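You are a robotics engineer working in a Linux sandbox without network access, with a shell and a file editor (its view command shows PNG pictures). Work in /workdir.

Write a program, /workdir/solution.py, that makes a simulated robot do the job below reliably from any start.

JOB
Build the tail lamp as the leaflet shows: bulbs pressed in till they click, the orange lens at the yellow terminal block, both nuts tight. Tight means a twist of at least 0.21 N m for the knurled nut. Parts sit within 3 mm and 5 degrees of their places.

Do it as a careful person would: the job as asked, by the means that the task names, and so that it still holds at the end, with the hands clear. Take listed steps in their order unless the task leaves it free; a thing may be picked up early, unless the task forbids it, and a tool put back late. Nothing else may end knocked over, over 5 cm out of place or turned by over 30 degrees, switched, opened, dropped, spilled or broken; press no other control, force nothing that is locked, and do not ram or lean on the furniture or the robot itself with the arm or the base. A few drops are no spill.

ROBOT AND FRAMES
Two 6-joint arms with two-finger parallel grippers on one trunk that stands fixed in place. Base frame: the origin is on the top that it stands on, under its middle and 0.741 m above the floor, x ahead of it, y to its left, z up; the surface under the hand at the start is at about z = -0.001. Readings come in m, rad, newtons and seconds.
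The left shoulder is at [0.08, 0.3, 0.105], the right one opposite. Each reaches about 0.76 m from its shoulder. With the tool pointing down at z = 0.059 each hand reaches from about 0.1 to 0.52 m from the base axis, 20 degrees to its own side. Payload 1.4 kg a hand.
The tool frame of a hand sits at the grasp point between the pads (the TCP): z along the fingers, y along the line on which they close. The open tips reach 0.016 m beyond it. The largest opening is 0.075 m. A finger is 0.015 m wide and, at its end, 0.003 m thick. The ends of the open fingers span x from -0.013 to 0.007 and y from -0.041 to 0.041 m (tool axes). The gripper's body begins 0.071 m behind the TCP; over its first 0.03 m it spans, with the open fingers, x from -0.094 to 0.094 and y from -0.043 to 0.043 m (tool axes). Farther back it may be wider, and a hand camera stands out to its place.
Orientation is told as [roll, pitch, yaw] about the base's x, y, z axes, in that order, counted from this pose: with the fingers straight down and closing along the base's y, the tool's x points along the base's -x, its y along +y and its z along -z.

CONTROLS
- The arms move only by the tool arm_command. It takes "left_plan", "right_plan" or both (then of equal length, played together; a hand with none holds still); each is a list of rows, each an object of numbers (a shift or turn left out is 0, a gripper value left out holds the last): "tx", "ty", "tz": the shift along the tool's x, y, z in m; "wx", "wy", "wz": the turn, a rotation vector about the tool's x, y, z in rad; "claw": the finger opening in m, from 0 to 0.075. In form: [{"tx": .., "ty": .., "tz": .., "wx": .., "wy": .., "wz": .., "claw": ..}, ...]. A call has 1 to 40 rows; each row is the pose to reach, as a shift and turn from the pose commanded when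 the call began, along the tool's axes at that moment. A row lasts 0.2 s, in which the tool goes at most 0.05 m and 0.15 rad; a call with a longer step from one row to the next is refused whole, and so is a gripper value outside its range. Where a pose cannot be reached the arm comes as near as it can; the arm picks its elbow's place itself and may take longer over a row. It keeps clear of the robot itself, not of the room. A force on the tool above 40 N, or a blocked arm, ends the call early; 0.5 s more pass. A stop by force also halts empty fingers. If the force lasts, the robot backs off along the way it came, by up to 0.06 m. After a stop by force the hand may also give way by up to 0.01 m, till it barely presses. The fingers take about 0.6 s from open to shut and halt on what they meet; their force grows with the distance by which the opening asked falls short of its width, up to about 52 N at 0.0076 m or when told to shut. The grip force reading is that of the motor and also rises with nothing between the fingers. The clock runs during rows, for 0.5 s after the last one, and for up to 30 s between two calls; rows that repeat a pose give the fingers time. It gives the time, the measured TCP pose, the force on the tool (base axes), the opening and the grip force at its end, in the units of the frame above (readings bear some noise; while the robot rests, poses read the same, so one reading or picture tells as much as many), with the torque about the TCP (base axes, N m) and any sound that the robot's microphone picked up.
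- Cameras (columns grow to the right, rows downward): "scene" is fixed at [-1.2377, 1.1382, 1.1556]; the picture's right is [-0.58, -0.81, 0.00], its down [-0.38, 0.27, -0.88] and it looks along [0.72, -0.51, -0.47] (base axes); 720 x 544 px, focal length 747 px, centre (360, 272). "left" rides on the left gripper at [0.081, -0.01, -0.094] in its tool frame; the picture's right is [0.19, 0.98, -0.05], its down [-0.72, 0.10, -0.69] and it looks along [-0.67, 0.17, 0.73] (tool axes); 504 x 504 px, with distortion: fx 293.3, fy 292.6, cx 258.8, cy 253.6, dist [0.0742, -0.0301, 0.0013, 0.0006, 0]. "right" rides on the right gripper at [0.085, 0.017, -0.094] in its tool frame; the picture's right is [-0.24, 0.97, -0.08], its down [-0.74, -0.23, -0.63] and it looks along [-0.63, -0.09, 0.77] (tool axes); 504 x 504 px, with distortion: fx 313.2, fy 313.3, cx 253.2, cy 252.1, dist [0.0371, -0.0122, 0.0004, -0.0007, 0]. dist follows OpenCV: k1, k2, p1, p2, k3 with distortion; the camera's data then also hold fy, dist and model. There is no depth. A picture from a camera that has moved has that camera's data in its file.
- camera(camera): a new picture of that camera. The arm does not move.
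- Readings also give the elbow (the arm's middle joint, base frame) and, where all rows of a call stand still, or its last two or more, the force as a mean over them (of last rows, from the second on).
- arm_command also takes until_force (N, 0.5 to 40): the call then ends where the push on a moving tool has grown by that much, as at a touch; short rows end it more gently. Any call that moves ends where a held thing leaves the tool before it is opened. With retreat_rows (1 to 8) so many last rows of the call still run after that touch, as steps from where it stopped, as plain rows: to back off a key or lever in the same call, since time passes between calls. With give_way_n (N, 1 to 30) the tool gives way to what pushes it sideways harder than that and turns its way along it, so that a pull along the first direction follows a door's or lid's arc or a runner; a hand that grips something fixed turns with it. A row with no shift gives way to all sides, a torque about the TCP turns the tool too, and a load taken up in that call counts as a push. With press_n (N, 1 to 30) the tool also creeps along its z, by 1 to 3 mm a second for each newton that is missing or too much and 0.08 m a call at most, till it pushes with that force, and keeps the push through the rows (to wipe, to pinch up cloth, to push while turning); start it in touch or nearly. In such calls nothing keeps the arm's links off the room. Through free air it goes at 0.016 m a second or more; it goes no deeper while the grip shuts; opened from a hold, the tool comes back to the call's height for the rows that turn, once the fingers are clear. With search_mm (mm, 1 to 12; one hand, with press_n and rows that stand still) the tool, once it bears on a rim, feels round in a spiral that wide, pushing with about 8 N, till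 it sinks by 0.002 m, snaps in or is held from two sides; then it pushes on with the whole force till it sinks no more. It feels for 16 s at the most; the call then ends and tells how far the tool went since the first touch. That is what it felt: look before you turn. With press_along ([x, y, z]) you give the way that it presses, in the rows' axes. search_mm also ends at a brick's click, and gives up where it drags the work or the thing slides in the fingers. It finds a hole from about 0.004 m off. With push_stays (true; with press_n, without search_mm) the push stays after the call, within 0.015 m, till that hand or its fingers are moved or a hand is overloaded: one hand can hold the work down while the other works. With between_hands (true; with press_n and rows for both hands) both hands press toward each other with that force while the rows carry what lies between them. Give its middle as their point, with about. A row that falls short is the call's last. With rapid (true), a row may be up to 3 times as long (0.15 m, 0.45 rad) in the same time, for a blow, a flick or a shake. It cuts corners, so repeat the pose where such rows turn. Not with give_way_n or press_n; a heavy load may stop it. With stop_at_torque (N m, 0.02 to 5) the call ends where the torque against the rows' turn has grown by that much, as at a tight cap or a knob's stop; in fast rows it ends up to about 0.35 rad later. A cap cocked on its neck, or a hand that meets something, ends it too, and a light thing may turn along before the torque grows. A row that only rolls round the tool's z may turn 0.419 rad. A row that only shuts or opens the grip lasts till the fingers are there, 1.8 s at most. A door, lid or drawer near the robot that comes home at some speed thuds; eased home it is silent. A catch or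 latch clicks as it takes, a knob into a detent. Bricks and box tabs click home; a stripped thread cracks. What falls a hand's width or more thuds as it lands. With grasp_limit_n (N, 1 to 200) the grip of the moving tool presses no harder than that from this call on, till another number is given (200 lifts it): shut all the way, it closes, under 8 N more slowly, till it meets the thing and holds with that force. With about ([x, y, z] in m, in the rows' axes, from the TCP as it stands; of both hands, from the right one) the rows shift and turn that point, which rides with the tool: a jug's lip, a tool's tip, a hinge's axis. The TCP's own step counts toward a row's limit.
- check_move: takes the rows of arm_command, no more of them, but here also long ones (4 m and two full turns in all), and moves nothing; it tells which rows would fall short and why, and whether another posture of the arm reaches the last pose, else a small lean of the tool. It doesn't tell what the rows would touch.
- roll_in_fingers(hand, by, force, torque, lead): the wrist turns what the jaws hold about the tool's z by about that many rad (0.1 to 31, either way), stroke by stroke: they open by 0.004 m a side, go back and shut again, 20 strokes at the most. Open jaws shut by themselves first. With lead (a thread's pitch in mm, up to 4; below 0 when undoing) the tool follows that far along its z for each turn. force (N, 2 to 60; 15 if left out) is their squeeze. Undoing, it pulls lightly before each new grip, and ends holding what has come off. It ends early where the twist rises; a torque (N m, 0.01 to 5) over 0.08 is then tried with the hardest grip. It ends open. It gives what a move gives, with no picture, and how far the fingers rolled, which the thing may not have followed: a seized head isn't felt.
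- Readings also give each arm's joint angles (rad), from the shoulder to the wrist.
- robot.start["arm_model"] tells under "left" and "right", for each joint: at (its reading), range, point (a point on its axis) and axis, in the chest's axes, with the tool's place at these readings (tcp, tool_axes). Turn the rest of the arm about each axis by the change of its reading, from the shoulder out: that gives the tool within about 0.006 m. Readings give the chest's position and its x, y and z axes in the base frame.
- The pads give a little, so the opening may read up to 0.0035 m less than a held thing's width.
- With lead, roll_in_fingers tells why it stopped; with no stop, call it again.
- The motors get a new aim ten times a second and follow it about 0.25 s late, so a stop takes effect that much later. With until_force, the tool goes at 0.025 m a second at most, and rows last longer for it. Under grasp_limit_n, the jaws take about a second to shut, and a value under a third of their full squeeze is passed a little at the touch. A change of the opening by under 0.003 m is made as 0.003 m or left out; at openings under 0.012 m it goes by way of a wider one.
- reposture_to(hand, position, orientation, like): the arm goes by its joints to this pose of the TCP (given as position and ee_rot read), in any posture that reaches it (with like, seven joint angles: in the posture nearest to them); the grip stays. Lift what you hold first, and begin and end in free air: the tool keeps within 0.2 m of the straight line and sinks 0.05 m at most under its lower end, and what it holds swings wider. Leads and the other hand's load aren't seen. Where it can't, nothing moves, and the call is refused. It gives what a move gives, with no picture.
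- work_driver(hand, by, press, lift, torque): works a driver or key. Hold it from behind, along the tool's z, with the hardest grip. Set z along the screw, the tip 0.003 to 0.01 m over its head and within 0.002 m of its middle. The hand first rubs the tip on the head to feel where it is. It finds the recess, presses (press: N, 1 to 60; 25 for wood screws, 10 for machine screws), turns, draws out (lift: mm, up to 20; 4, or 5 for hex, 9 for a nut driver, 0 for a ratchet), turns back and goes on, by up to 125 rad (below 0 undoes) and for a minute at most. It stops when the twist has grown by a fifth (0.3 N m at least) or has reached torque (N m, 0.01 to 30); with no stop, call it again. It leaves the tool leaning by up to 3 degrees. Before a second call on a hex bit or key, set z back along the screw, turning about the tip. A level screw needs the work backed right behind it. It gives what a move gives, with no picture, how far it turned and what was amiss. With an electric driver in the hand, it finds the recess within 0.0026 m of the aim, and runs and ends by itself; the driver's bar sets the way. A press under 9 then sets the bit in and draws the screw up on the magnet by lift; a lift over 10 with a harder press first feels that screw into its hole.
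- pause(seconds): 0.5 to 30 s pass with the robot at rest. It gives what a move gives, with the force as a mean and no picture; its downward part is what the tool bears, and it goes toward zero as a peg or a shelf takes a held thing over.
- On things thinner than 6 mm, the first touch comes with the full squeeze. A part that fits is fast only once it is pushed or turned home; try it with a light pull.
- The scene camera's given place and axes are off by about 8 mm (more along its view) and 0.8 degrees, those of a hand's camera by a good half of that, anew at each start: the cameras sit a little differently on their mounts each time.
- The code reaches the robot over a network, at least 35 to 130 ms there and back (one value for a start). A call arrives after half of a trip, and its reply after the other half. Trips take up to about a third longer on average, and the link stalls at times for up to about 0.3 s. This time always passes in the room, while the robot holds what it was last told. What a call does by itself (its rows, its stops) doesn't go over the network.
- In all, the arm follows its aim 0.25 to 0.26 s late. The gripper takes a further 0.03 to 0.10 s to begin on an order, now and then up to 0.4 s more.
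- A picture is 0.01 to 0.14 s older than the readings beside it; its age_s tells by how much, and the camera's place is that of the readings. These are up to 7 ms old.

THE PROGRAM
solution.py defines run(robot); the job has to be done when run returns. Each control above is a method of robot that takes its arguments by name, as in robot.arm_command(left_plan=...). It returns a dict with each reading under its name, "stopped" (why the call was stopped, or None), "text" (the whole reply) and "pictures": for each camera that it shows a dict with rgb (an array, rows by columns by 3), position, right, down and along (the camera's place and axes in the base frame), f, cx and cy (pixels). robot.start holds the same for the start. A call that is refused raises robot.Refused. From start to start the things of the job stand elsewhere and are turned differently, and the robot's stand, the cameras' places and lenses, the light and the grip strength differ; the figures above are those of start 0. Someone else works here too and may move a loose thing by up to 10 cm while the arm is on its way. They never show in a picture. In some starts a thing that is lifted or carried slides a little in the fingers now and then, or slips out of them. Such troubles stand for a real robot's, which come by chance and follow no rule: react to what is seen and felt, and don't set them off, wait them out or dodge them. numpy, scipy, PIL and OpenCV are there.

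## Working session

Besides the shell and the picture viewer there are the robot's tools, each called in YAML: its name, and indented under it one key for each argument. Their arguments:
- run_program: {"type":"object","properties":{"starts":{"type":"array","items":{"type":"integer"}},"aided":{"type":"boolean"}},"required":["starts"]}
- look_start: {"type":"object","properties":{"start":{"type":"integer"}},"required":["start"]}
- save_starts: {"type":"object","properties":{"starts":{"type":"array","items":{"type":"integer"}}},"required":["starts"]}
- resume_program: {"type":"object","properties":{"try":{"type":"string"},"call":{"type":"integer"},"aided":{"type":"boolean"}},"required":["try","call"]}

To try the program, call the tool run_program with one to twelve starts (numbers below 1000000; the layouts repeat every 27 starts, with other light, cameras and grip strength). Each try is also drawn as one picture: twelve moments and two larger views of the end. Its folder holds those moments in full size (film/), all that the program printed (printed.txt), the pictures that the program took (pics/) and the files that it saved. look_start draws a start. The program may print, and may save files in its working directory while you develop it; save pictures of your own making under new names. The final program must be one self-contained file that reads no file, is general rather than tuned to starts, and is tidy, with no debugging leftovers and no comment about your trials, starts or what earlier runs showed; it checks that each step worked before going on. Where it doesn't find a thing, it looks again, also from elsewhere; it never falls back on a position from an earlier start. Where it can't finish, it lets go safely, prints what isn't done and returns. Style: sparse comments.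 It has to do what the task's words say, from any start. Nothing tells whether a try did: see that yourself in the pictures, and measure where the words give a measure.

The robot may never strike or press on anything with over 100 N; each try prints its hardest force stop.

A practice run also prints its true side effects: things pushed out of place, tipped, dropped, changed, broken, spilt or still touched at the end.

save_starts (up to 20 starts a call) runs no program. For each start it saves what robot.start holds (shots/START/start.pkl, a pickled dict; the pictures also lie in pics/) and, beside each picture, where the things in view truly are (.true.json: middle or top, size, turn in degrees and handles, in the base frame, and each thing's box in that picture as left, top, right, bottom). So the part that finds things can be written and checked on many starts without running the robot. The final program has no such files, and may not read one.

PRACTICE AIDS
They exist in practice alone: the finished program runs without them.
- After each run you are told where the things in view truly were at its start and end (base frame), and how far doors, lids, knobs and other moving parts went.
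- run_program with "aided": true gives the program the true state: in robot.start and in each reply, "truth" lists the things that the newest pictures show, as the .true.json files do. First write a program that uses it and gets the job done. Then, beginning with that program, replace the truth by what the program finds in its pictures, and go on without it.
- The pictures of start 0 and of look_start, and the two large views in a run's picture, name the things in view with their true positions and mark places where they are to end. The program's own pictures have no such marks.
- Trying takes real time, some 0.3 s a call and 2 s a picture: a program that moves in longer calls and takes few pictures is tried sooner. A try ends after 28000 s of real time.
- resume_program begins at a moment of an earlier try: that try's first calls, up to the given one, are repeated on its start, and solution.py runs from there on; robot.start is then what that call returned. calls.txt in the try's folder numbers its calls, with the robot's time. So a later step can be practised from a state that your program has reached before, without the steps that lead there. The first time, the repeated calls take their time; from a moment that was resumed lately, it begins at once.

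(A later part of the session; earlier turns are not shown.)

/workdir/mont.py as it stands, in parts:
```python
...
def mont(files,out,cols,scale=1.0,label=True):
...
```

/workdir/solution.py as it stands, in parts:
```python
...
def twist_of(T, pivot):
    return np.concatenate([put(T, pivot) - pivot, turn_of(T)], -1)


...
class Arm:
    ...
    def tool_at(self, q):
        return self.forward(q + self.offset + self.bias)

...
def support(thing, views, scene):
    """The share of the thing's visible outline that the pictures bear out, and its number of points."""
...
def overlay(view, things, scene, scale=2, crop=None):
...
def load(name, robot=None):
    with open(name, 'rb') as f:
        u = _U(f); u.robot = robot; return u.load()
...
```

```bash
cd /workdir && cat dev/dbg.py dev/r_cal.py dev/t7.py mont.py show_truth.py
```

```text
# ======== dev only
import pickle, time, os, sys, traceback
np.set_printoptions(suppress=True, linewidth=200, precision=2)
def overlay(view, things, scene, scale=2, crop=None):
    im = cv2.resize(np.uint8(view.rgb[..., ::-1]), None, fx=scale, fy=scale, interpolation=cv2.INTER_CUBIC)
    im = (255 * (im / 255.) ** 0.8).astype(np.uint8)
    m = cv2.resize(view.free, None, fx=scale, fy=scale, interpolation=cv2.INTER_NEAREST)
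    cv2.drawContours(im, cv2.findContours(m, cv2.RETR_LIST, cv2.CHAIN_APPROX_SIMPLE)[0], -1, (255, 255, 0), 1)
    for t in things:
        P, _ = outline(t, view, scene)
        col = {'housing': (0, 0, 255), 'board': (255, 0, 255), 'leaflet': (255, 0, 255)}.get(t.kind, (255, 60, 0) if t.reach < .05 else (0, 255, 0))
        for p in view.project(P): cv2.circle(im, tuple(np.round(((p + .5) * scale - .5) * 16).astype(int)), 16, col, -1, cv2.LINE_AA, 4)
    if crop is not None:
        c = np.clip(view.project(crop[0]), 0, 503) * scale
        im = cv2.getRectSubPix(im, (crop[1], crop[1]), (float(c[0]), float(c[1])))
    return im
def _vget(self):
    d = dict(self.__dict__); d['maps'] = {}; d['distances'] = None; d.pop('image'); d['free'] = np.packbits(d['free']); return d
def _vset(self, d):
    self.__dict__.update(d); self.image = cv2.GaussianBlur(self.rgb.astype(np.float32), (0, 0), 0.7); self.free = np.unpackbits(self.free).reshape(self.rgb.shape[:2])
View.__getstate__, View.__setstate__ = _vget, _vset
class _P(pickle.Pickler):
    def persistent_id(self, o):
        if o is self.robot: return 'robot'
        if isinstance(o, type) and globals().get(o.__name__) is o and o.__module__ == View.__module__: return 'cls:' + o.__name__
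class _U(pickle.Unpickler):
    def persistent_load(self, k): return self.robot if k == 'robot' else globals()[k[4:]]
def dump(obj, robot, name):
    with open(name, 'wb') as f:
        p = _P(f); p.robot = robot; p.dump(obj)
def load(name, robot=None):
    with open(name, 'rb') as f:
        u = _U(f); u.robot = robot; return u.load()
def say(*a):
    with open('log.txt', 'a') as f: print(*a, file=f)
def run(robot):
    cell = Cell(robot); cal = Calibration(cell)
    _s = Calibration.solve
    def solve(self):
        _s(self); say(len(self.views), len(self.sightings), 'k %.4f' % (cell.k * 1e3), cell.housing.at([0, -8, 0]) * 1e3, self.x[5:] * 1e3, 'cpu %.0f' % time.process_time())
    Calibration.solve = solve
    Calibration.measure_fingers = lambda s, a: None
    try: cal.run()
    except Exception: traceback.print_exc()
    dump((cell, cal, robot.start), robot, 'state.pkl')
    print(len(cal.views), len(cal.sightings), cell.k * 420, cell.housing.at([0, -8, 0]) * 1e3, time.process_time())
import sys; sys.path.insert(0,'/workdir')
from solution import *
class R: start=pickle.load(open('/workdir/shots/5/start.pkl','rb'))
cell=Cell(R)
D=pickle.load(open('/workdir/runs/005_start5/log.pkl','rb'))['log']
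for a in cell.arms:
    E=[(a.inverse(pose(l['p'],l['R']))-l['q'])*1e3 for l in D if l['arm']==a.side]; print(np.mean(E,0),np.std(E,0))
    q=np.array([l['q'] for l in D if l['arm']==a.side]); print(abs(a.inverse(a.forward(q))-q).max())
t=time.time(); q=cell.vantages(cell.left,grid((.21,.31),(.02,.17,.32),(.02,)),Z,.3); print(q[:3],cell.left.tool_at(q[0])@cell.left.mount,time.time()-t)
import sys,cv2,numpy as np
def mont(files,out,cols,scale=1.0,label=True):
    ims=[]
    for f in files:
        im=cv2.imread(f) if isinstance(f,str) else f
        im=cv2.resize(im,None,fx=scale,fy=scale,interpolation=cv2.INTER_AREA if scale<1 else cv2.INTER_CUBIC)
        if label and isinstance(f,str): cv2.putText(im,'/'.join(f.split('/')[-3:]).replace('pics/','').replace('.png',''),(3,14),0,0.45,(0,255,255),1)
        ims.append(im)
    h=max(i.shape[0] for i in ims);w=max(i.shape[1] for i in ims)
    rows=(len(ims)+cols-1)//cols
    M=np.zeros((rows*h,cols*w,3),np.uint8)
    for k,i in enumerate(ims): M[k//cols*h:k//cols*h+i.shape[0],k%cols*w:k%cols*w+i.shape[1]]=i
    cv2.imwrite(out,M)
if __name__=='__main__':
    mont(sys.argv[4:],sys.argv[1],int(sys.argv[2]),float(sys.argv[3]))
import json,sys,glob
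for s in map(int,sys.argv[1:]):
    th={}
    L=[]
    for c in ['scene','left','right']:
        for t in json.load(open(f'shots/{s}/pics/000_{c}.true.json'))['things']:
            k=(t['name'],tuple(t['centre']))
            if k not in th: th[k]=t
    print('--- start',s, json.load(open(f'shots/{s}/pics/000_scene.json'))['position'])
    for t in th.values():
        print('  %-18s'%t['name'],t['centre'],t['size'],t['yaw'],t['tilt'],t['foot_top_z'], {k:v for k,v in t.items() if k not in('name','centre','size','yaw','tilt','foot_top_z','box')} or '')
```

```bash
cd /workdir && sed -n 52,95p src/e_cell.py; tail -15 solution.py
```

```text
                near = norm(centres - thing.pivot, axis=-1) < thing.reach + 0.07
                gaps = np.full(near.shape, 0.07)
                gaps[near] = thing.distance(centres[near])
                room = np.minimum(room, (gaps - radii).min(1))
        upper = put(arm.links(q)[1], arm.points[1:3])
        hand = radii < 0.04
        own = to_segment(centres[:, hand], upper[:, :1], upper[:, 1:]) - 0.046
        foot = to_segment(centres[:, hand], arm.base, arm.base + 0.1 * Z) - 0.065
        mast = to_segment(centres, 0 * Z, Z) - 0.065
        room = np.min([room, (np.minimum(own, foot) - radii[hand]).min(1), (mast - radii).min(1)], 0)
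        other = self.other(arm)
        theirs, their_radii = other.balls(other.q, other.gap)
        pick = lambda r: (r > 0.005) | (np.arange(len(r)) % 3 == 0)
        mine, its = pick(radii), pick(their_radii)
        apart = norm(centres[:, mine, None] - theirs[its], axis=-1) - radii[mine, None] - their_radii[its]
        return np.minimum(room, apart.min((1, 2)) - 0.02)

    def route(self, arm, goal, gap):
        """A clear way in joint space, over raised waypoints if need be."""
        floor = min(self.floor, arm.tool[2, 3] - 0.03, arm.tool_at(goal)[2, 3] - 0.03)
        ends = self.clearance(arm, np.array([arm.q, goal]), gap, floor=floor)

        def raised(q, by):
            T = shifted(arm.tool_at(q), by * Z)
            return np.clip(arm.joints_for(T), arm.limits[:, 0] + [0, 0, 0.4, 0, 0, 0] + 0.05, arm.limits[:, 1] - 0.05)

        def detours():
            yield []
            for up, down in ((0, 0.04), (0.04, 0), (0.04, 0.04), (0.08, 0.08), (0.13, 0.13)):
                yield [raised(arm.q, up), raised(goal, down)]
            for _ in range(60):
                middle = (arm.q + goal) / 2 + RNG.normal(size=6) * 0.35
                yield [raised(arm.q, RNG.uniform(0, 0.06)), raised(middle, 0.05), raised(goal, RNG.uniform(0, 0.06))]

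        best = (-np.inf, None)
        for via in detours():
            stops = [arm.q] + via + [goal]
            way = np.vstack([np.linspace(a, b, int(np.abs(b - a).max() / 0.04) + 2) for a, b in zip(stops, stops[1:])])
            gone = np.r_[0, np.cumsum(np.abs(np.diff(way, axis=0)).max(1))]
            wanted = np.minimum(0.014, np.minimum(ends[0] + 0.05 * gone, ends[1] + 0.05 * (gone[-1] - gone)) - 0.002)
            spare = (self.clearance(arm, way, gap, floor=floor) - wanted).min()
            if spare > max(best[0], -0.008) and self.allowed(arm, way):
                best = (spare, way)
                if spare >= 0:
    with open(name, 'rb') as f:
        u = _U(f); u.robot = robot; return u.load()
def say(*a):
    with open('log.txt', 'a') as f: print(*a, file=f)
def run(robot):
    cell = Cell(robot); cal = Calibration(cell)
    _s = Calibration.solve
    def solve(self):
        _s(self); say(len(self.views), len(self.sightings), 'k %.4f' % (cell.k * 1e3), cell.housing.at([0, -8, 0]) * 1e3, self.x[5:] * 1e3, 'cpu %.0f' % time.process_time())
    Calibration.solve = solve
    Calibration.measure_fingers = lambda s, a: None
    try: cal.run()
    except Exception: traceback.print_exc()
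    dump((cell, cal, robot.start), robot, 'state.pkl')
    print(len(cal.views), len(cal.sightings), cell.k * 420, cell.housing.at([0, -8, 0]) * 1e3, time.process_time())
```

run_program:
  starts: [1,4,5,12]

```text
start 1: the program ran to its end; ended at 102 s after 76 calls; force stops 0; side effects: none; picture: runs/009_start1/film.png
truly, at the start (base frame, m): lamp housing middle [0.187, 0.192, 0.029], turned -88.0 degrees; reflector plate middle [0.197, -0.243, 0.013], turned -88.0 degrees; cork gasket middle [0.275, -0.242, 0.014], turned -92.0 degrees; lamp bezel middle [0.357, -0.238, 0.012], turned 92.0 degrees; orange lens middle [0.283, 0.055, 0.015], turned -104.0 degrees; red lens middle [0.31, 0.28, 0.015], turned -75.0 degrees; white lens middle [0.273, 0.169, 0.015], turned -130.0 degrees; push-in bulb middle [0.2, 0.373, 0.019], turned -164.0 degrees; push-in bulb middle [0.255, 0.374, 0.019], turned -61.0 degrees; push-in bulb middle [0.357, 0.358, 0.011], turned 116.0 degrees; knurled nut middle [0.272, 0.421, 0.009], turned 153.0 degrees; knurled nut middle [0.333, 0.453, 0.009], turned -7.0 degrees; plate board middle [0.272, -0.24, 0.002], turned -88.0 degrees; lamp board middle [0.258, 0.264, 0.002], turned -88.0 degrees; tail lamp leaflet middle [0.552, 0.041, 0.126], turned -89.0 degrees
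truly, at the end (base frame, m): lamp housing middle [0.187, 0.192, 0.029], turned -88.0 degrees; reflector plate middle [0.197, -0.243, 0.013], turned -88.0 degrees; cork gasket middle [0.275, -0.242, 0.014], turned -92.0 degrees; lamp bezel middle [0.357, -0.238, 0.012], turned 92.0 degrees; orange lens middle [0.283, 0.055, 0.015], turned -104.0 degrees; red lens middle [0.31, 0.28, 0.015], turned -75.0 degrees; white lens middle [0.273, 0.169, 0.015], turned -130.0 degrees; push-in bulb middle [0.2, 0.373, 0.019], turned -164.0 degrees; push-in bulb middle [0.255, 0.374, 0.019], turned -61.0 degrees; push-in bulb middle [0.357, 0.358, 0.011], turned 116.0 degrees; knurled nut middle [0.272, 0.421, 0.009], turned 153.0 degrees; knurled nut middle [0.333, 0.453, 0.009], turned -7.0 degrees; lamp board middle [0.258, 0.264, 0.002], turned -88.0 degrees; tail lamp leaflet middle [0.552, 0.041, 0.126], turned -89.0 degrees; plate board middle [0.272, -0.24, 0.002], turned -88.0 degrees
21 21 0.42564928612555786 [189.81 192.01   2.94] 7.262813104

start 4: the program ran to its end; ended at 108 s after 72 calls; force stops 0; side effects: none; picture: runs/009_start4/film.png
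truly, at the start (base frame, m): lamp housing middle [0.269, 0.203, 0.028], turned -91.0 degrees; reflector plate middle [0.255, -0.236, 0.016], turned -91.0 degrees; cork gasket middle [0.329, -0.241, 0.017], turned -94.0 degrees; lamp bezel middle [0.408, -0.24, 0.015], turned 89.0 degrees; orange lens middle [0.397, 0.137, 0.015], turned 168.0 degrees; red lens middle [0.452, 0.295, 0.015], turned 17.0 degrees; white lens middle [0.367, 0.255, 0.015], turned -85.0 degrees; push-in bulb middle [0.353, 0.332, 0.012], turned -37.0 degrees; push-in bulb middle [0.43, 0.359, 0.012], turned -69.0 degrees; knurled nut middle [0.33, 0.428, 0.01], turned -97.0 degrees; knurled nut middle [0.439, 0.477, 0.002], turned -66.0 degrees; lamp board middle [0.338, 0.267, 0.003], turned -91.0 degrees; plate board middle [0.327, -0.238, 0.004], turned -91.0 degrees; tail lamp leaflet middle [0.626, 0.029, 0.128], turned -91.0 degrees
truly, at the end (base frame, m): lamp housing middle [0.269, 0.203, 0.028], turned -91.0 degrees; reflector plate middle [0.255, -0.236, 0.016], turned -91.0 degrees; cork gasket middle [0.329, -0.241, 0.017], turned -94.0 degrees; lamp bezel middle [0.408, -0.24, 0.015], turned 89.0 degrees; orange lens middle [0.397, 0.137, 0.015], turned 168.0 degrees; red lens middle [0.452, 0.295, 0.015], turned 17.0 degrees; white lens middle [0.367, 0.255, 0.015], turned -85.0 degrees; push-in bulb middle [0.271, 0.386, 0.019], turned 14.0 degrees; push-in bulb middle [0.353, 0.332, 0.012], turned -37.0 degrees; push-in bulb middle [0.43, 0.359, 0.012], turned -69.0 degrees; knurled nut middle [0.33, 0.428, 0.01], turned -97.0 degrees; knurled nut middle [0.439, 0.477, 0.002], turned -66.0 degrees; lamp board middle [0.338, 0.267, 0.003], turned -91.0 degrees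; tail lamp leaflet middle [0.626, 0.029, 0.128], turned -91.0 degrees; plate board middle [0.327, -0.238, 0.004], turned -91.0 degrees
21 20 0.3924560415547305 [264.52 212.96   3.1 ] 7.574665342

start 5: the program ran to its end; ended at 96 s after 73 calls; force stops 0; side effects: none; picture: runs/009_start5/film.png
truly, at the start (base frame, m): lamp housing middle [0.282, 0.136, 0.035], turned -95.0 degrees; reflector plate middle [0.244, -0.298, 0.019], turned -95.0 degrees; cork gasket middle [0.318, -0.302, 0.02], turned 87.0 degrees; lamp bezel middle [0.392, -0.312, 0.018], turned 85.0 degrees; red lens middle [0.477, 0.256, 0.022], turned -10.0 degrees; white lens middle [0.396, 0.111, 0.022], turned 103.0 degrees; push-in bulb middle [0.317, 0.313, 0.026], turned 53.0 degrees; push-in bulb middle [0.35, 0.325, 0.018], turned -150.0 degrees; push-in bulb middle [0.548, 0.349, 0.01], turned -128.0 degrees; knurled nut middle [0.322, 0.423, 0.009], turned 39.0 degrees; knurled nut middle [0.436, 0.388, 0.016], turned -129.0 degrees; plate board middle [0.313, -0.304, 0.008], turned -95.0 degrees; lamp board middle [0.361, 0.199, 0.008], turned -95.0 degrees; tail lamp leaflet middle [0.631, -0.063, 0.133], turned -96.0 degrees
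truly, at the end (base frame, m): lamp housing middle [0.282, 0.136, 0.035], turned -95.0 degrees; reflector plate middle [0.244, -0.298, 0.019], turned -95.0 degrees; cork gasket middle [0.318, -0.302, 0.02], turned 87.0 degrees; lamp bezel middle [0.392, -0.312, 0.018], turned 85.0 degrees; orange lens middle [0.388, 0.03, 0.022], turned 129.0 degrees; red lens middle [0.477, 0.256, 0.022], turned -10.0 degrees; white lens middle [0.396, 0.111, 0.022], turned 103.0 degrees; push-in bulb middle [0.317, 0.313, 0.026], turned 53.0 degrees; push-in bulb middle [0.35, 0.325, 0.018], turned -150.0 degrees; push-in bulb middle [0.548, 0.349, 0.01], turned -128.0 degrees; knurled nut middle [0.322, 0.423, 0.009], turned 39.0 degrees; knurled nut middle [0.436, 0.388, 0.016], turned -129.0 degrees; lamp board middle [0.361, 0.199, 0.008], turned -95.0 degrees; tail lamp leaflet middle [0.631, -0.063, 0.133], turned -96.0 degrees; plate board middle [0.313, -0.304, 0.008], turned -95.0 degrees
21 21 0.41773731968677624 [280.48 137.01   4.94] 7.227272977

start 12: the program ran to its end; ended at 101 s after 127 calls; force stops 0; side effects: none; picture: runs/009_start12/film.png
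truly, at the start (base frame, m): lamp housing middle [0.251, 0.252, 0.029], turned -86.0 degrees; reflector plate middle [0.276, -0.179, 0.012], turned -86.0 degrees; cork gasket middle [0.36, -0.172, 0.013], turned 95.0 degrees; lamp bezel middle [0.442, -0.169, 0.01], turned 94.0 degrees; orange lens middle [0.392, 0.339, 0.015], turned -142.0 degrees; red lens middle [0.366, 0.238, 0.015], turned 126.0 degrees; white lens middle [0.382, 0.159, 0.015], turned 158.0 degrees; push-in bulb middle [0.327, 0.404, 0.011], turned 24.0 degrees; push-in bulb middle [0.437, 0.44, 0.011], turned 122.0 degrees; lamp board middle [0.323, 0.33, 0.001], turned -86.0 degrees; plate board middle [0.354, -0.174, 0.001], turned -86.0 degrees; tail lamp leaflet middle [0.619, 0.156, 0.124], turned -84.0 degrees; pickup board middle [0.354, 0.093, -0.245], turned -85.0 degrees
truly, at the end (base frame, m): lamp housing middle [0.251, 0.252, 0.029], turned -86.0 degrees; reflector plate middle [0.276, -0.179, 0.012], turned -86.0 degrees; cork gasket middle [0.36, -0.172, 0.013], turned 95.0 degrees; lamp bezel middle [0.442, -0.169, 0.01], turned 94.0 degrees; orange lens middle [0.392, 0.339, 0.015], turned -142.0 degrees; red lens middle [0.366, 0.238, 0.015], turned 126.0 degrees; white lens middle [0.382, 0.159, 0.015], turned 158.0 degrees; push-in bulb middle [0.258, 0.442, 0.019], turned 171.0 degrees; push-in bulb middle [0.327, 0.404, 0.011], turned 24.0 degrees; push-in bulb middle [0.437, 0.44, 0.011], turned 122.0 degrees; knurled nut middle [0.267, 0.512, 0.009], turned 117.0 degrees; knurled nut middle [0.342, 0.497, 0.009], turned -96.0 degrees; tail lamp leaflet middle [0.619, 0.156, 0.124], turned -84.0 degrees; lamp board middle [0.323, 0.33, 0.001], turned -86.0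 degrees; plate board middle [0.354, -0.174, 0.001], turned -86.0 degrees; pickup board middle [0.354, 0.093, -0.245], turned -85.0 degrees
21 20 0.44133062876464696 [246.41 247.52   4.47] 7.972210089
```

View /workdir/start0/pics/000_scene.png

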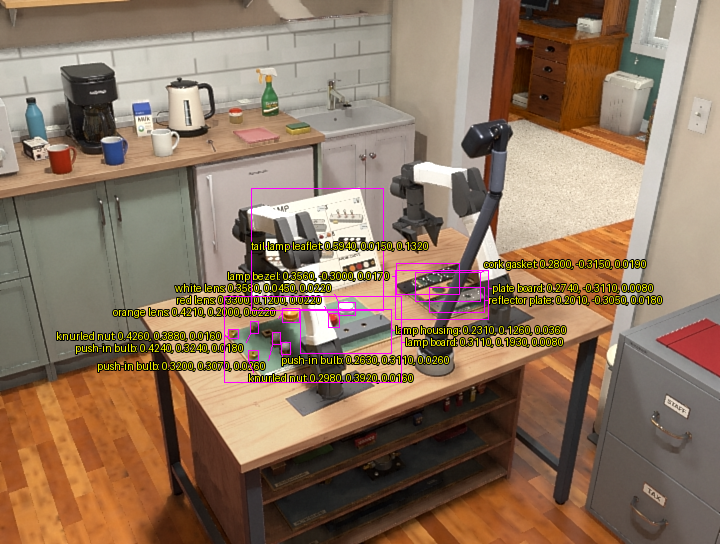

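```bash
cd /workdir && for s in 1 4 5 12; do echo == $s; tail -n 4 runs/009_start$s/log.txt | cut -c1-260; python3 show_truth.py $s | grep -E 'lamp board|housing'; done; cat runs/009_start4/log.txt | cut -c1-260; head -50 runs/009_start12/calls.txt | cut -c1-150
```

```text
== 1
20 20 k 1.0107 [189.26 192.75   2.98] [-10.46  -5.31  -9.14   0.23 -29.93 -67.25  -4.91   3.32   3.76   2.13   4.34  -0.72  18.35  -2.49  -6.85  -8.26  54.86  45.92  -2.51   2.69   1.85  -8.14   4.7   -1.31] cpu 6
21 21 k 1.0124 [189.36 192.55   2.62] [-10.06  -4.47  -9.94   0.14 -29.89 -67.3   -4.74   3.29   3.79   2.15   4.38  -0.71  18.01  -2.99  -6.67  -8.45  54.88  45.56  -2.19   2.45   1.64  -8.     4.65  -1.12] cpu 7
21 21 k 1.0134 [189.82 192.01   2.89] [-10.19  -1.26 -16.     2.39 -31.21 -68.2   -4.43   3.13   4.09   1.1    4.71  -0.61  16.67  -4.3   -5.64  -8.22  55.05  44.93  -2.08   2.37   1.32  -8.16   4.68  -1.07] cpu 7
21 21 k 1.0135 [189.81 192.01   2.94] [-10.28  -1.23 -16.08   2.44 -31.28 -68.22  -4.42   3.12   4.04   1.06   4.72  -0.6   16.68  -4.38  -5.74  -8.11  55.05  44.9   -2.08   2.37   1.32  -8.13   4.71  -1.07] cpu 7
  lamp housing       [0.233, 0.138, 0.031] [0.279, 0.081, 0.059] -88.0 0 [0.002, 0.06] 
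  lamp board         [0.309, 0.215, 0.002] [0.447, 0.277, 0.018] -88.0 0 [-0.007, 0.011] 
== 4
20 20 k 0.9350 [263.8  212.45   6.65] [-60.36  -2.46  -3.05  41.12 -37.4  -41.41   6.79   1.97  -3.67   2.95   5.29  -1.31  41.95  11.37  -8.37 -74.07 -21.16  21.28  -1.82   6.44  -7.19   7.46   4.98  -4.23] cpu 7
21 21 k 0.9331 [263.52 212.38   7.11] [-59.47  -3.49  -2.41  41.55 -37.42 -41.34   6.59   2.03  -3.55   2.96   5.24  -1.33  42.76  10.26  -6.75 -75.06 -20.41  22.74  -2.18   6.41  -7.01   7.52   5.22  -4.23] cpu 7
21 20 k 0.9348 [264.51 212.85   3.59] [-62.57  -3.13   6.32  30.57 -37.67 -43.78   6.31   1.94  -3.13   2.81   7.91  -1.2   40.5   19.4   -9.73 -76.7  -22.73  20.13  -1.2    6.16  -7.2    5.89   1.97  -3.99] cpu 7
21 20 k 0.9344 [264.52 212.96   3.1 ] [-63.01  -3.67   8.63  28.55 -37.88 -44.5    6.09   1.91  -3.12   2.7    8.67  -1.14  40.65  20.92 -10.43 -76.84 -22.51  20.57  -1.13   6.13  -7.2    5.67   1.78  -3.95] cpu 8
  lamp housing       [0.269, 0.203, 0.028] [0.245, 0.071, 0.051] -91.0 0 [0.002, 0.054] 
  lamp board         [0.338, 0.267, 0.003] [0.392, 0.243, 0.016] -91.0 0 [-0.005, 0.011] 
== 5
20 20 k 1.0020 [281.87 136.62   4.46] [21.48 12.96  0.44 -9.47 45.39 -3.81  5.04  0.51 -4.87  8.4   8.23 -0.73  3.41 11.26  4.53 -6.56 10.37 11.29  3.53 -0.89 -4.89  3.54 -9.66  1.07] cpu 6
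21 21 k 1.0018 [281.75 136.5    4.5 ] [22.1  12.87  0.51 -9.44 45.38 -3.82  5.02  0.51 -4.85  8.39  8.23 -0.73  3.79 10.8   5.74 -7.14 10.82 12.29  3.49 -0.87 -4.89  3.29 -9.34  1.07] cpu 7
21 21 k 0.9960 [280.76 136.94   4.92] [ 21.7   11.52   4.14  -9.04  45.15  -1.97   4.66   0.52  -4.4    8.06   7.92  -0.73   5.96  10.7    5.81  -7.06  10.07  12.9    3.03  -0.83  -3.29   2.92 -10.11   1.02] cpu 7
21 21 k 0.9946 [280.48 137.01   4.94] [ 21.88  11.48   5.18  -9.25  45.1   -1.72   4.56   0.49  -4.44   8.05   8.02  -0.71   6.47  10.13   6.59  -7.33   9.9   13.31   2.86  -0.82  -2.88   2.73 -10.08   1.01] cpu 7
  lamp housing       [0.282, 0.136, 0.035] [0.261, 0.076, 0.055] -95.0 0 [0.008, 0.063] 
  lamp board         [0.361, 0.199, 0.008] [0.418, 0.259, 0.017] -95.0 0 [0.0, 0.017] 
== 12
20 20 k 1.0503 [246.17 251.     5.84] [ -9.67  -5.43 -10.88  31.34 -11.59  45.46   1.52  -2.06  -4.79  -2.     2.98   0.56 -12.07 -13.72  12.48  45.65  -0.66  -4.26  -6.23  -0.31   6.74  -4.26   3.98  -0.84] cpu 7
21 21 k 1.0517 [246.29 250.8    5.3 ] [ -9.32  -4.45 -10.22  29.91 -11.54  46.42   1.75  -2.04  -4.94  -1.88   2.94   0.51 -13.15 -13.73  11.73  46.29  -0.53  -4.99  -6.03  -0.57   6.61  -4.41   5.22  -0.64] cpu 7
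21 20 k 1.0517 [246.43 248.61   3.9 ] [  0.86  -2.46 -11.26  29.43 -13.04  50.83   2.13  -1.55  -3.51  -0.49   1.17   0.08 -14.75  -7.7   10.3   48.38  -0.65  -4.34  -4.03  -0.49   4.67  -2.95  -1.12  -0.38] cpu 8
21 20 k 1.0508 [246.41 247.52   4.47] [  6.22  -2.95 -14.18  32.15 -13.09  52.43   1.7   -1.48  -3.3    0.1    3.05   0.03 -15.18 -10.41  13.62  48.22  -0.37  -2.39  -3.68  -0.5    4.41  -2.82  -3.46  -0.29] cpu 8
  lamp housing       [0.251, 0.252, 0.029] [0.275, 0.08, 0.058] -86.0 0 [0.0, 0.058] 
  lamp board         [0.323, 0.33, 0.001] [0.441, 0.273, 0.018] -86.0 0 [-0.008, 0.01] 
1 1 k 0.9637 [254.53 200.39  -6.84] [ -1.25   3.17   2.43  27.83 -26.06 -27.34   0.99  -0.17  -1.29   0.89  -1.06   0.47   0.     0.     0.     0.     0.     0.     0.    -0.     0.    -0.    -0.     0.  ] cpu 1
2 2 k 0.9308 [257.72 201.     7.38] [ -0.83  -1.61   7.41  31.15 -32.69 -26.56   8.14   1.38  -4.56   3.41  -3.75  -1.25   0.     0.     0.     0.     0.     0.    -0.     0.     0.    -0.     0.    -0.  ] cpu 1
3 3 k 0.9413 [258.17 201.59   6.48] [ -1.86  -8.68   6.12  34.24 -34.02 -41.71   8.95   1.22  -5.33   3.58  -1.67  -0.97   0.     0.     0.     0.     0.     0.     0.    -0.     0.     0.     0.    -0.  ] cpu 2
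4 4 k 0.9412 [258.17 201.04   6.07] [ -2.56  -5.97   4.13  34.27 -36.73 -39.62   8.7    1.11  -5.27   1.85   0.11  -0.9    0.     0.     0.     0.     0.     0.    -0.    -0.     0.    -0.    -0.     0.  ] cpu 2
4 4 k 0.9424 [258.27 201.11   6.14] [ -0.44  -5.43   3.35  35.85 -34.07 -25.97   8.38   1.87  -5.47   4.83   0.03  -1.65   0.     0.     0.     0.     0.     0.    -0.    -0.     0.    -0.    -0.     0.  ] cpu 2
4 4 k 0.9538 [259.15 200.93   3.49] [  0.31  -0.07   3.35  32.73 -31.01 -13.33   9.59   2.38  -6.74   8.41  -1.59  -2.35   0.     0.     0.     0.     0.     0.     0.     0.    -0.    -0.    -0.     0.  ] cpu 2
5 5 k 0.9372 [259.33 201.14   2.82] [  0.11  -1.43   1.67  36.18 -32.17 -16.83   6.89   2.62  -1.12   7.2   -0.08  -2.12   0.     0.     0.     0.     0.     0.     0.     0.    -0.     0.     0.     0.  ] cpu 2
6 6 k 0.9360 [259.94 201.19   4.05] [ -1.13  -0.95  -5.62  42.15 -32.45 -22.91   6.65   2.18  -0.29   4.18   2.18  -1.68   0.     0.     0.     0.     0.     0.     0.     0.    -0.     0.     0.     0.  ] cpu 3
7 7 k 0.9309 [257.99 201.73   7.37] [ -4.09  -3.53   6.76  34.51 -34.39 -27.28   7.98   2.46  -4.3    4.19  -1.85  -1.99   0.     0.     0.     0.     0.     0.    -0.     0.     0.     0.    -0.     0.  ] cpu 3
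8 8 k 0.9329 [257.93 201.11   6.11] [ -7.5    0.58   4.19  36.11 -38.88 -35.8    7.04   1.27  -4.23  -1.32   3.04  -0.92   0.     0.     0.     0.     0.     0.     0.     0.    -0.     0.    -0.     0.  ] cpu 3
9 9 k 0.9352 [258.23 200.84   4.52] [ -7.96   2.4    6.3   32.03 -40.32 -38.04   7.35   1.29  -4.28  -0.85   3.63  -0.94   0.     0.     0.     0.     0.     0.     0.     0.    -0.    -0.     0.     0.  ] cpu 4
10 10 k 0.9319 [257.76 201.17   8.63] [ -5.17  -2.64  -3.49  44.71 -38.35 -38.24   6.64   1.76  -4.24   1.2    4.24  -1.2    0.     0.     0.     0.     0.     0.     0.    -0.    -0.     0.     0.     0.  ] cpu 4
11 11 k 0.9335 [257.78 200.48   7.57] [ -0.35  -3.7   -3.09  42.71 -37.59 -41.46   6.66   1.99  -3.84   2.86   5.04  -1.31   0.     0.     0.     0.     0.     0.    -0.     0.     0.     0.     0.     0.  ] cpu 4
12 12 k 0.9342 [260.49 205.47   7.29] [-25.67  -3.23  -3.66  42.47 -37.41 -40.83   6.7    2.03  -3.73   2.99   5.16  -1.35  38.1  -11.39  -9.81 -48.4   -3.09  44.     3.02   1.29  -1.35  -1.63  -1.61   0.16] cpu 5
13 13 k 0.9331 [263.32 212.04   7.86] [-57.69  -3.82  -4.49  43.85 -37.31 -40.71   6.59   2.07  -3.7    3.05   5.15  -1.37  41.12 -13.8   -9.6  -52.12  -8.69  23.31  -5.01   5.29   2.57   5.98  12.63  -3.91] cpu 5
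14 14 k 0.9279 [262.75 212.63   9.66] [-58.75  -6.66  -4.41  46.81 -37.4  -41.35   6.11   2.17  -3.52   3.04   4.96  -1.39  47.03  -1.22  -5.98 -68.84  -8.29  28.02  -4.38   5.89  -3.82   4.95  13.48  -4.05] cpu 5
15 15 k 0.9281 [262.76 212.38   9.27] [-57.73  -6.45  -3.56  45.68 -37.37 -40.96   6.13   2.2   -3.46   3.06   4.95  -1.41  46.26  -1.71   0.08 -74.06 -10.93  27.38  -4.11   6.1   -4.73   4.33  11.41  -4.16] cpu 5
16 16 k 0.9331 [263.43 212.14   7.79] [-58.32  -3.82  -4.35  43.6  -37.23 -40.04   6.59   2.1   -3.66   3.1    5.11  -1.4   42.68   3.2   -4.87 -72.   -16.89  22.99  -2.54   6.59  -5.79   5.98   9.37  -4.41] cpu 6
17 17 k 0.9331 [263.49 212.07   7.51] [-58.14  -3.76  -3.55  42.68 -37.19 -39.5    6.57   2.14  -3.59   3.13   5.11  -1.43  41.1    8.17 -10.79 -68.9  -20.22  21.6   -1.83   6.53  -5.9    7.26   6.56  -4.33] cpu 6
18 18 k 0.9311 [263.24 212.4    8.38] [-58.89  -4.91  -3.97  44.38 -37.28 -40.3    6.39   2.15  -3.58   3.09   5.07  -1.41  42.14  10.24 -14.1  -67.87 -20.26  22.85  -2.     6.58  -5.9    7.69   6.46  -4.36] cpu 6
19 19 k 0.9347 [263.78 212.48   6.69] [-60.44  -2.62  -2.84  41.05 -37.39 -41.36   6.77   1.99  -3.65   2.97   5.26  -1.31  41.61  11.84  -8.94 -73.77 -21.55  21.59  -1.81   6.46  -7.09   7.64   5.24  -4.24] cpu 6
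20 20 k 0.9350 [263.8  212.45   6.65] [-60.36  -2.46  -3.05  41.12 -37.4  -41.41   6.79   1.97  -3.67   2.95   5.29  -1.31  41.95  11.37  -8.37 -74.07 -21.16  21.28  -1.82   6.44  -7.19   7.46   4.98  -4.23] cpu 7
21 21 k 0.9331 [263.52 212.38   7.11] [-59.47  -3.49  -2.41  41.55 -37.42 -41.34   6.59   2.03  -3.55   2.96   5.24  -1.33  42.76  10.26  -6.75 -75.06 -20.41  22.74  -2.18   6.41  -7.01   7.52   5.22  -4.23] cpu 7
21 20 k 0.9348 [264.51 212.85   3.59] [-62.57  -3.13   6.32  30.57 -37.67 -43.78   6.31   1.94  -3.13   2.81   7.91  -1.2   40.5   19.4   -9.73 -76.7  -22.73  20.13  -1.2    6.16  -7.2    5.89   1.97  -3.99] cpu 7
21 20 k 0.9344 [264.52 212.96   3.1 ] [-63.01  -3.67   8.63  28.55 -37.88 -44.5    6.09   1.91  -3.12   2.7    8.67  -1.14  40.65  20.92 -10.43 -76.84 -22.51  20.57  -1.13   6.13  -7.2    5.67   1.78  -3.95] cpu 8
1 0.1 s check_move
2 0.2 s check_move
3 0.2 s check_move
4 0.3 s check_move
5 0.4 s check_move
6 0.5 s check_move
7 0.5 s check_move
8 0.6 s check_move
9 0.7 s check_move
10 0.8 s check_move
11 0.8 s check_move
12 0.9 s check_move
13 1.0 s check_move
14 1.1 s check_move
15 1.1 s check_move
16 1.2 s check_move
17 1.3 s check_move
18 1.3 s check_move
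19 1.4 s check_move
20 1.5 s check_move
21 1.6 s check_move
22 1.6 s check_move
23 1.7 s check_move
24 1.8 s check_move
25 1.9 s check_move
26 1.9 s check_move
27 2.0 s check_move
28 2.1 s check_move
29 2.2 s check_move
30 2.3 s check_move
31 2.4 s check_move
32 2.5 s check_move
33 2.5 s check_move
34 2.6 s check_move
35 2.6 s check_move
36 2.7 s check_move
37 2.8 s check_move
38 2.8 s check_move
39 2.9 s check_move
40 3.0 s check_move
41 3.1 s check_move
42 3.1 s check_move
43 3.2 s check_move
44 3.3 s check_move
45 3.3 s check_move
46 3.4 s check_move
47 3.5 s check_move
48 3.5 s check_move
49 3.6 s check_move
50 3.7 s check_move
```

```bash
cd /workdir && cat > dev/t8.py <<'E'
import sys; sys.path.insert(0,'/workdir')
from solution import *
from mont import mont
cell,cal,start=load(sys.argv[1]+'/state.pkl')
ims=[overlay(v,cell.things,cell.things,1) for v in cal.views]
mont(ims,'/workdir/v/a.png',6,0.62)
for v in cal.views: print(v.arm.side,v.q,[np.round(support(t,[v],cell.things),2) for t in cell.things], twist_of(v.T@inv(v.arm.tool_at(v.q)@v.arm.mount),v.eye)*1e3)
print(np.sqrt(np.diag(cal.covariance))*1e3)
E
OMP_NUM_THREADS=1 python3 dev/t8.py runs/009_start4
```

```text
left [ 1.11 -0.24  2.01  1.46  2.03 -1.64] [array([  0.96, 163.  ]), array([ 0.87, 56.  ])] [-1.18  1.72  0.46 -4.9  -5.8   5.44]
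left [ 0.97 -0.1   1.91  1.38  1.97 -0.3 ] [array([  0.93, 164.  ]), array([ 0.57, 57.  ])] [-1.36  1.65 -0.41 -9.39 -5.16 -5.7 ]
left [0.41 0.04 1.69 1.4  1.59 0.76] [array([  0.95, 188.  ]), array([ 0.68, 88.  ])] [-1.83 -1.36 -0.26  4.82 -9.63 -1.13]
left [-0.93 -0.3   2.29  1.38  1.03  1.53] [array([  0.83, 182.  ]), array([ 0.88, 52.  ])] [ -3.15  -1.77   1.51   8.99 -18.12  -4.38]
left [ 0.54 -0.23  2.    0.97  1.88  0.44] [array([ 0.7, 95. ]), array([ 0.8, 70. ])] [ 0.55  0.66  1.11 -0.54  8.93  1.08]
left [-0.14  0.08  1.52  1.45  1.65  0.04] [array([ 0.88, 38.  ]), array([ 0.93, 66.  ])] [ 0.94 -3.27 -1.83 11.98  4.81  9.97]
left [-0.06  0.07  1.78  1.31  1.14 -0.74] [array([  0.76, 170.  ]), array([ 0.73, 53.  ])] [ 0.32  1.74 -0.4  -4.79 10.73  6.78]
left [ 0.47 -0.15  1.95  1.2   1.84  1.38] [array([  0.94, 153.  ]), array([ 0.86, 84.  ])] [ 2.39 -1.19 -0.6   7.23 12.69  4.74]
left [0.31 0.13 1.72 1.21 1.34 0.41] [array([  0.88, 143.  ]), array([ 0.7, 40. ])] [-0.21  0.72  0.38 -3.58  2.39 -0.42]
left [-0.27 -0.27  1.79  1.44  1.57  1.89] [array([  0.93, 104.  ]), array([ 0.73, 68.  ])] [-1.59 -2.96  0.5   8.8  -2.33 -3.31]
left [-1.09 -0.23  2.18  1.38  0.98  1.66] [array([  0.92, 189.  ]), array([ 0.84, 78.  ])] [-0.69 -0.97  1.84  7.31 -6.87 -4.24]
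right [0.91 0.57 1.03 1.13 1.23 0.88] [array([  0.97, 197.  ]), array([  0.86, 134.  ])] [ 1.23 -0.45  0.92 -0.64 -2.22 -2.01]
right [ 1.12  0.63  0.91  1.37  1.42 -1.19] [array([  0.94, 152.  ]), array([  0.57, 109.  ])] [ 2.63 -1.29 -1.33 -1.41 13.17 -5.8 ]
right [1.17 0.68 0.89 1.15 1.65 0.53] [array([  0.94, 205.  ]), array([  0.81, 133.  ])] [ 0.13 -0.04  0.27 -2.26  0.83 -0.19]
right [ 0.96  0.32  1.45  0.85  1.25 -0.  ] [array([  0.91, 209.  ]), array([  0.82, 144.  ])] [-0.88 -0.17  0.78  0.15 -1.39  3.87]
right [0.9  0.63 1.   1.34 1.42 1.01] [array([  0.89, 185.  ]), array([ 0.88, 86.  ])] [-0.52 -0.64  1.34  2.96  0.07  2.58]
right [ 0.91  0.46  1.34  0.97  1.01 -0.87] [array([  0.93, 185.  ]), array([  0.72, 105.  ])] [ 0.07 -0.53  0.99 -4.45 -2.28 -2.86]
right [1.29 0.76 0.77 1.25 1.99 0.33] [array([  0.91, 200.  ]), array([  0.85, 128.  ])] [ 0.27 -0.16 -0.92  0.27 -0.03 -2.98]
right [ 1.1   0.3   1.03  1.4   1.62 -0.4 ] [array([  0.97, 194.  ]), array([  0.8, 134. ])] [0.74 1.45 2.64 1.14 9.75 4.14]
right [0.93 0.71 0.86 1.36 1.4  1.22] [array([  0.93, 191.  ]), array([ 0.88, 63.  ])] [-0.96 -0.12  1.13  0.45 -3.25  3.06]
right [0.68 0.89 0.66 1.4  1.04 1.13] [array([  0.13, 132.  ]), array([ 0.68, 83.  ])] [ 0.17  1.89  0.15  2.5  -1.03 -3.72]
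[0.59 0.65 1.25 2.35 3.15 3.08 2.47 6.23 5.26 1.08 7.   0.44 0.94 0.87 1.13 1.3  6.64 1.61 4.22 6.94 4.81 1.65 7.18 0.52 0.91 1.03 1.28 1.29 6.65]
```

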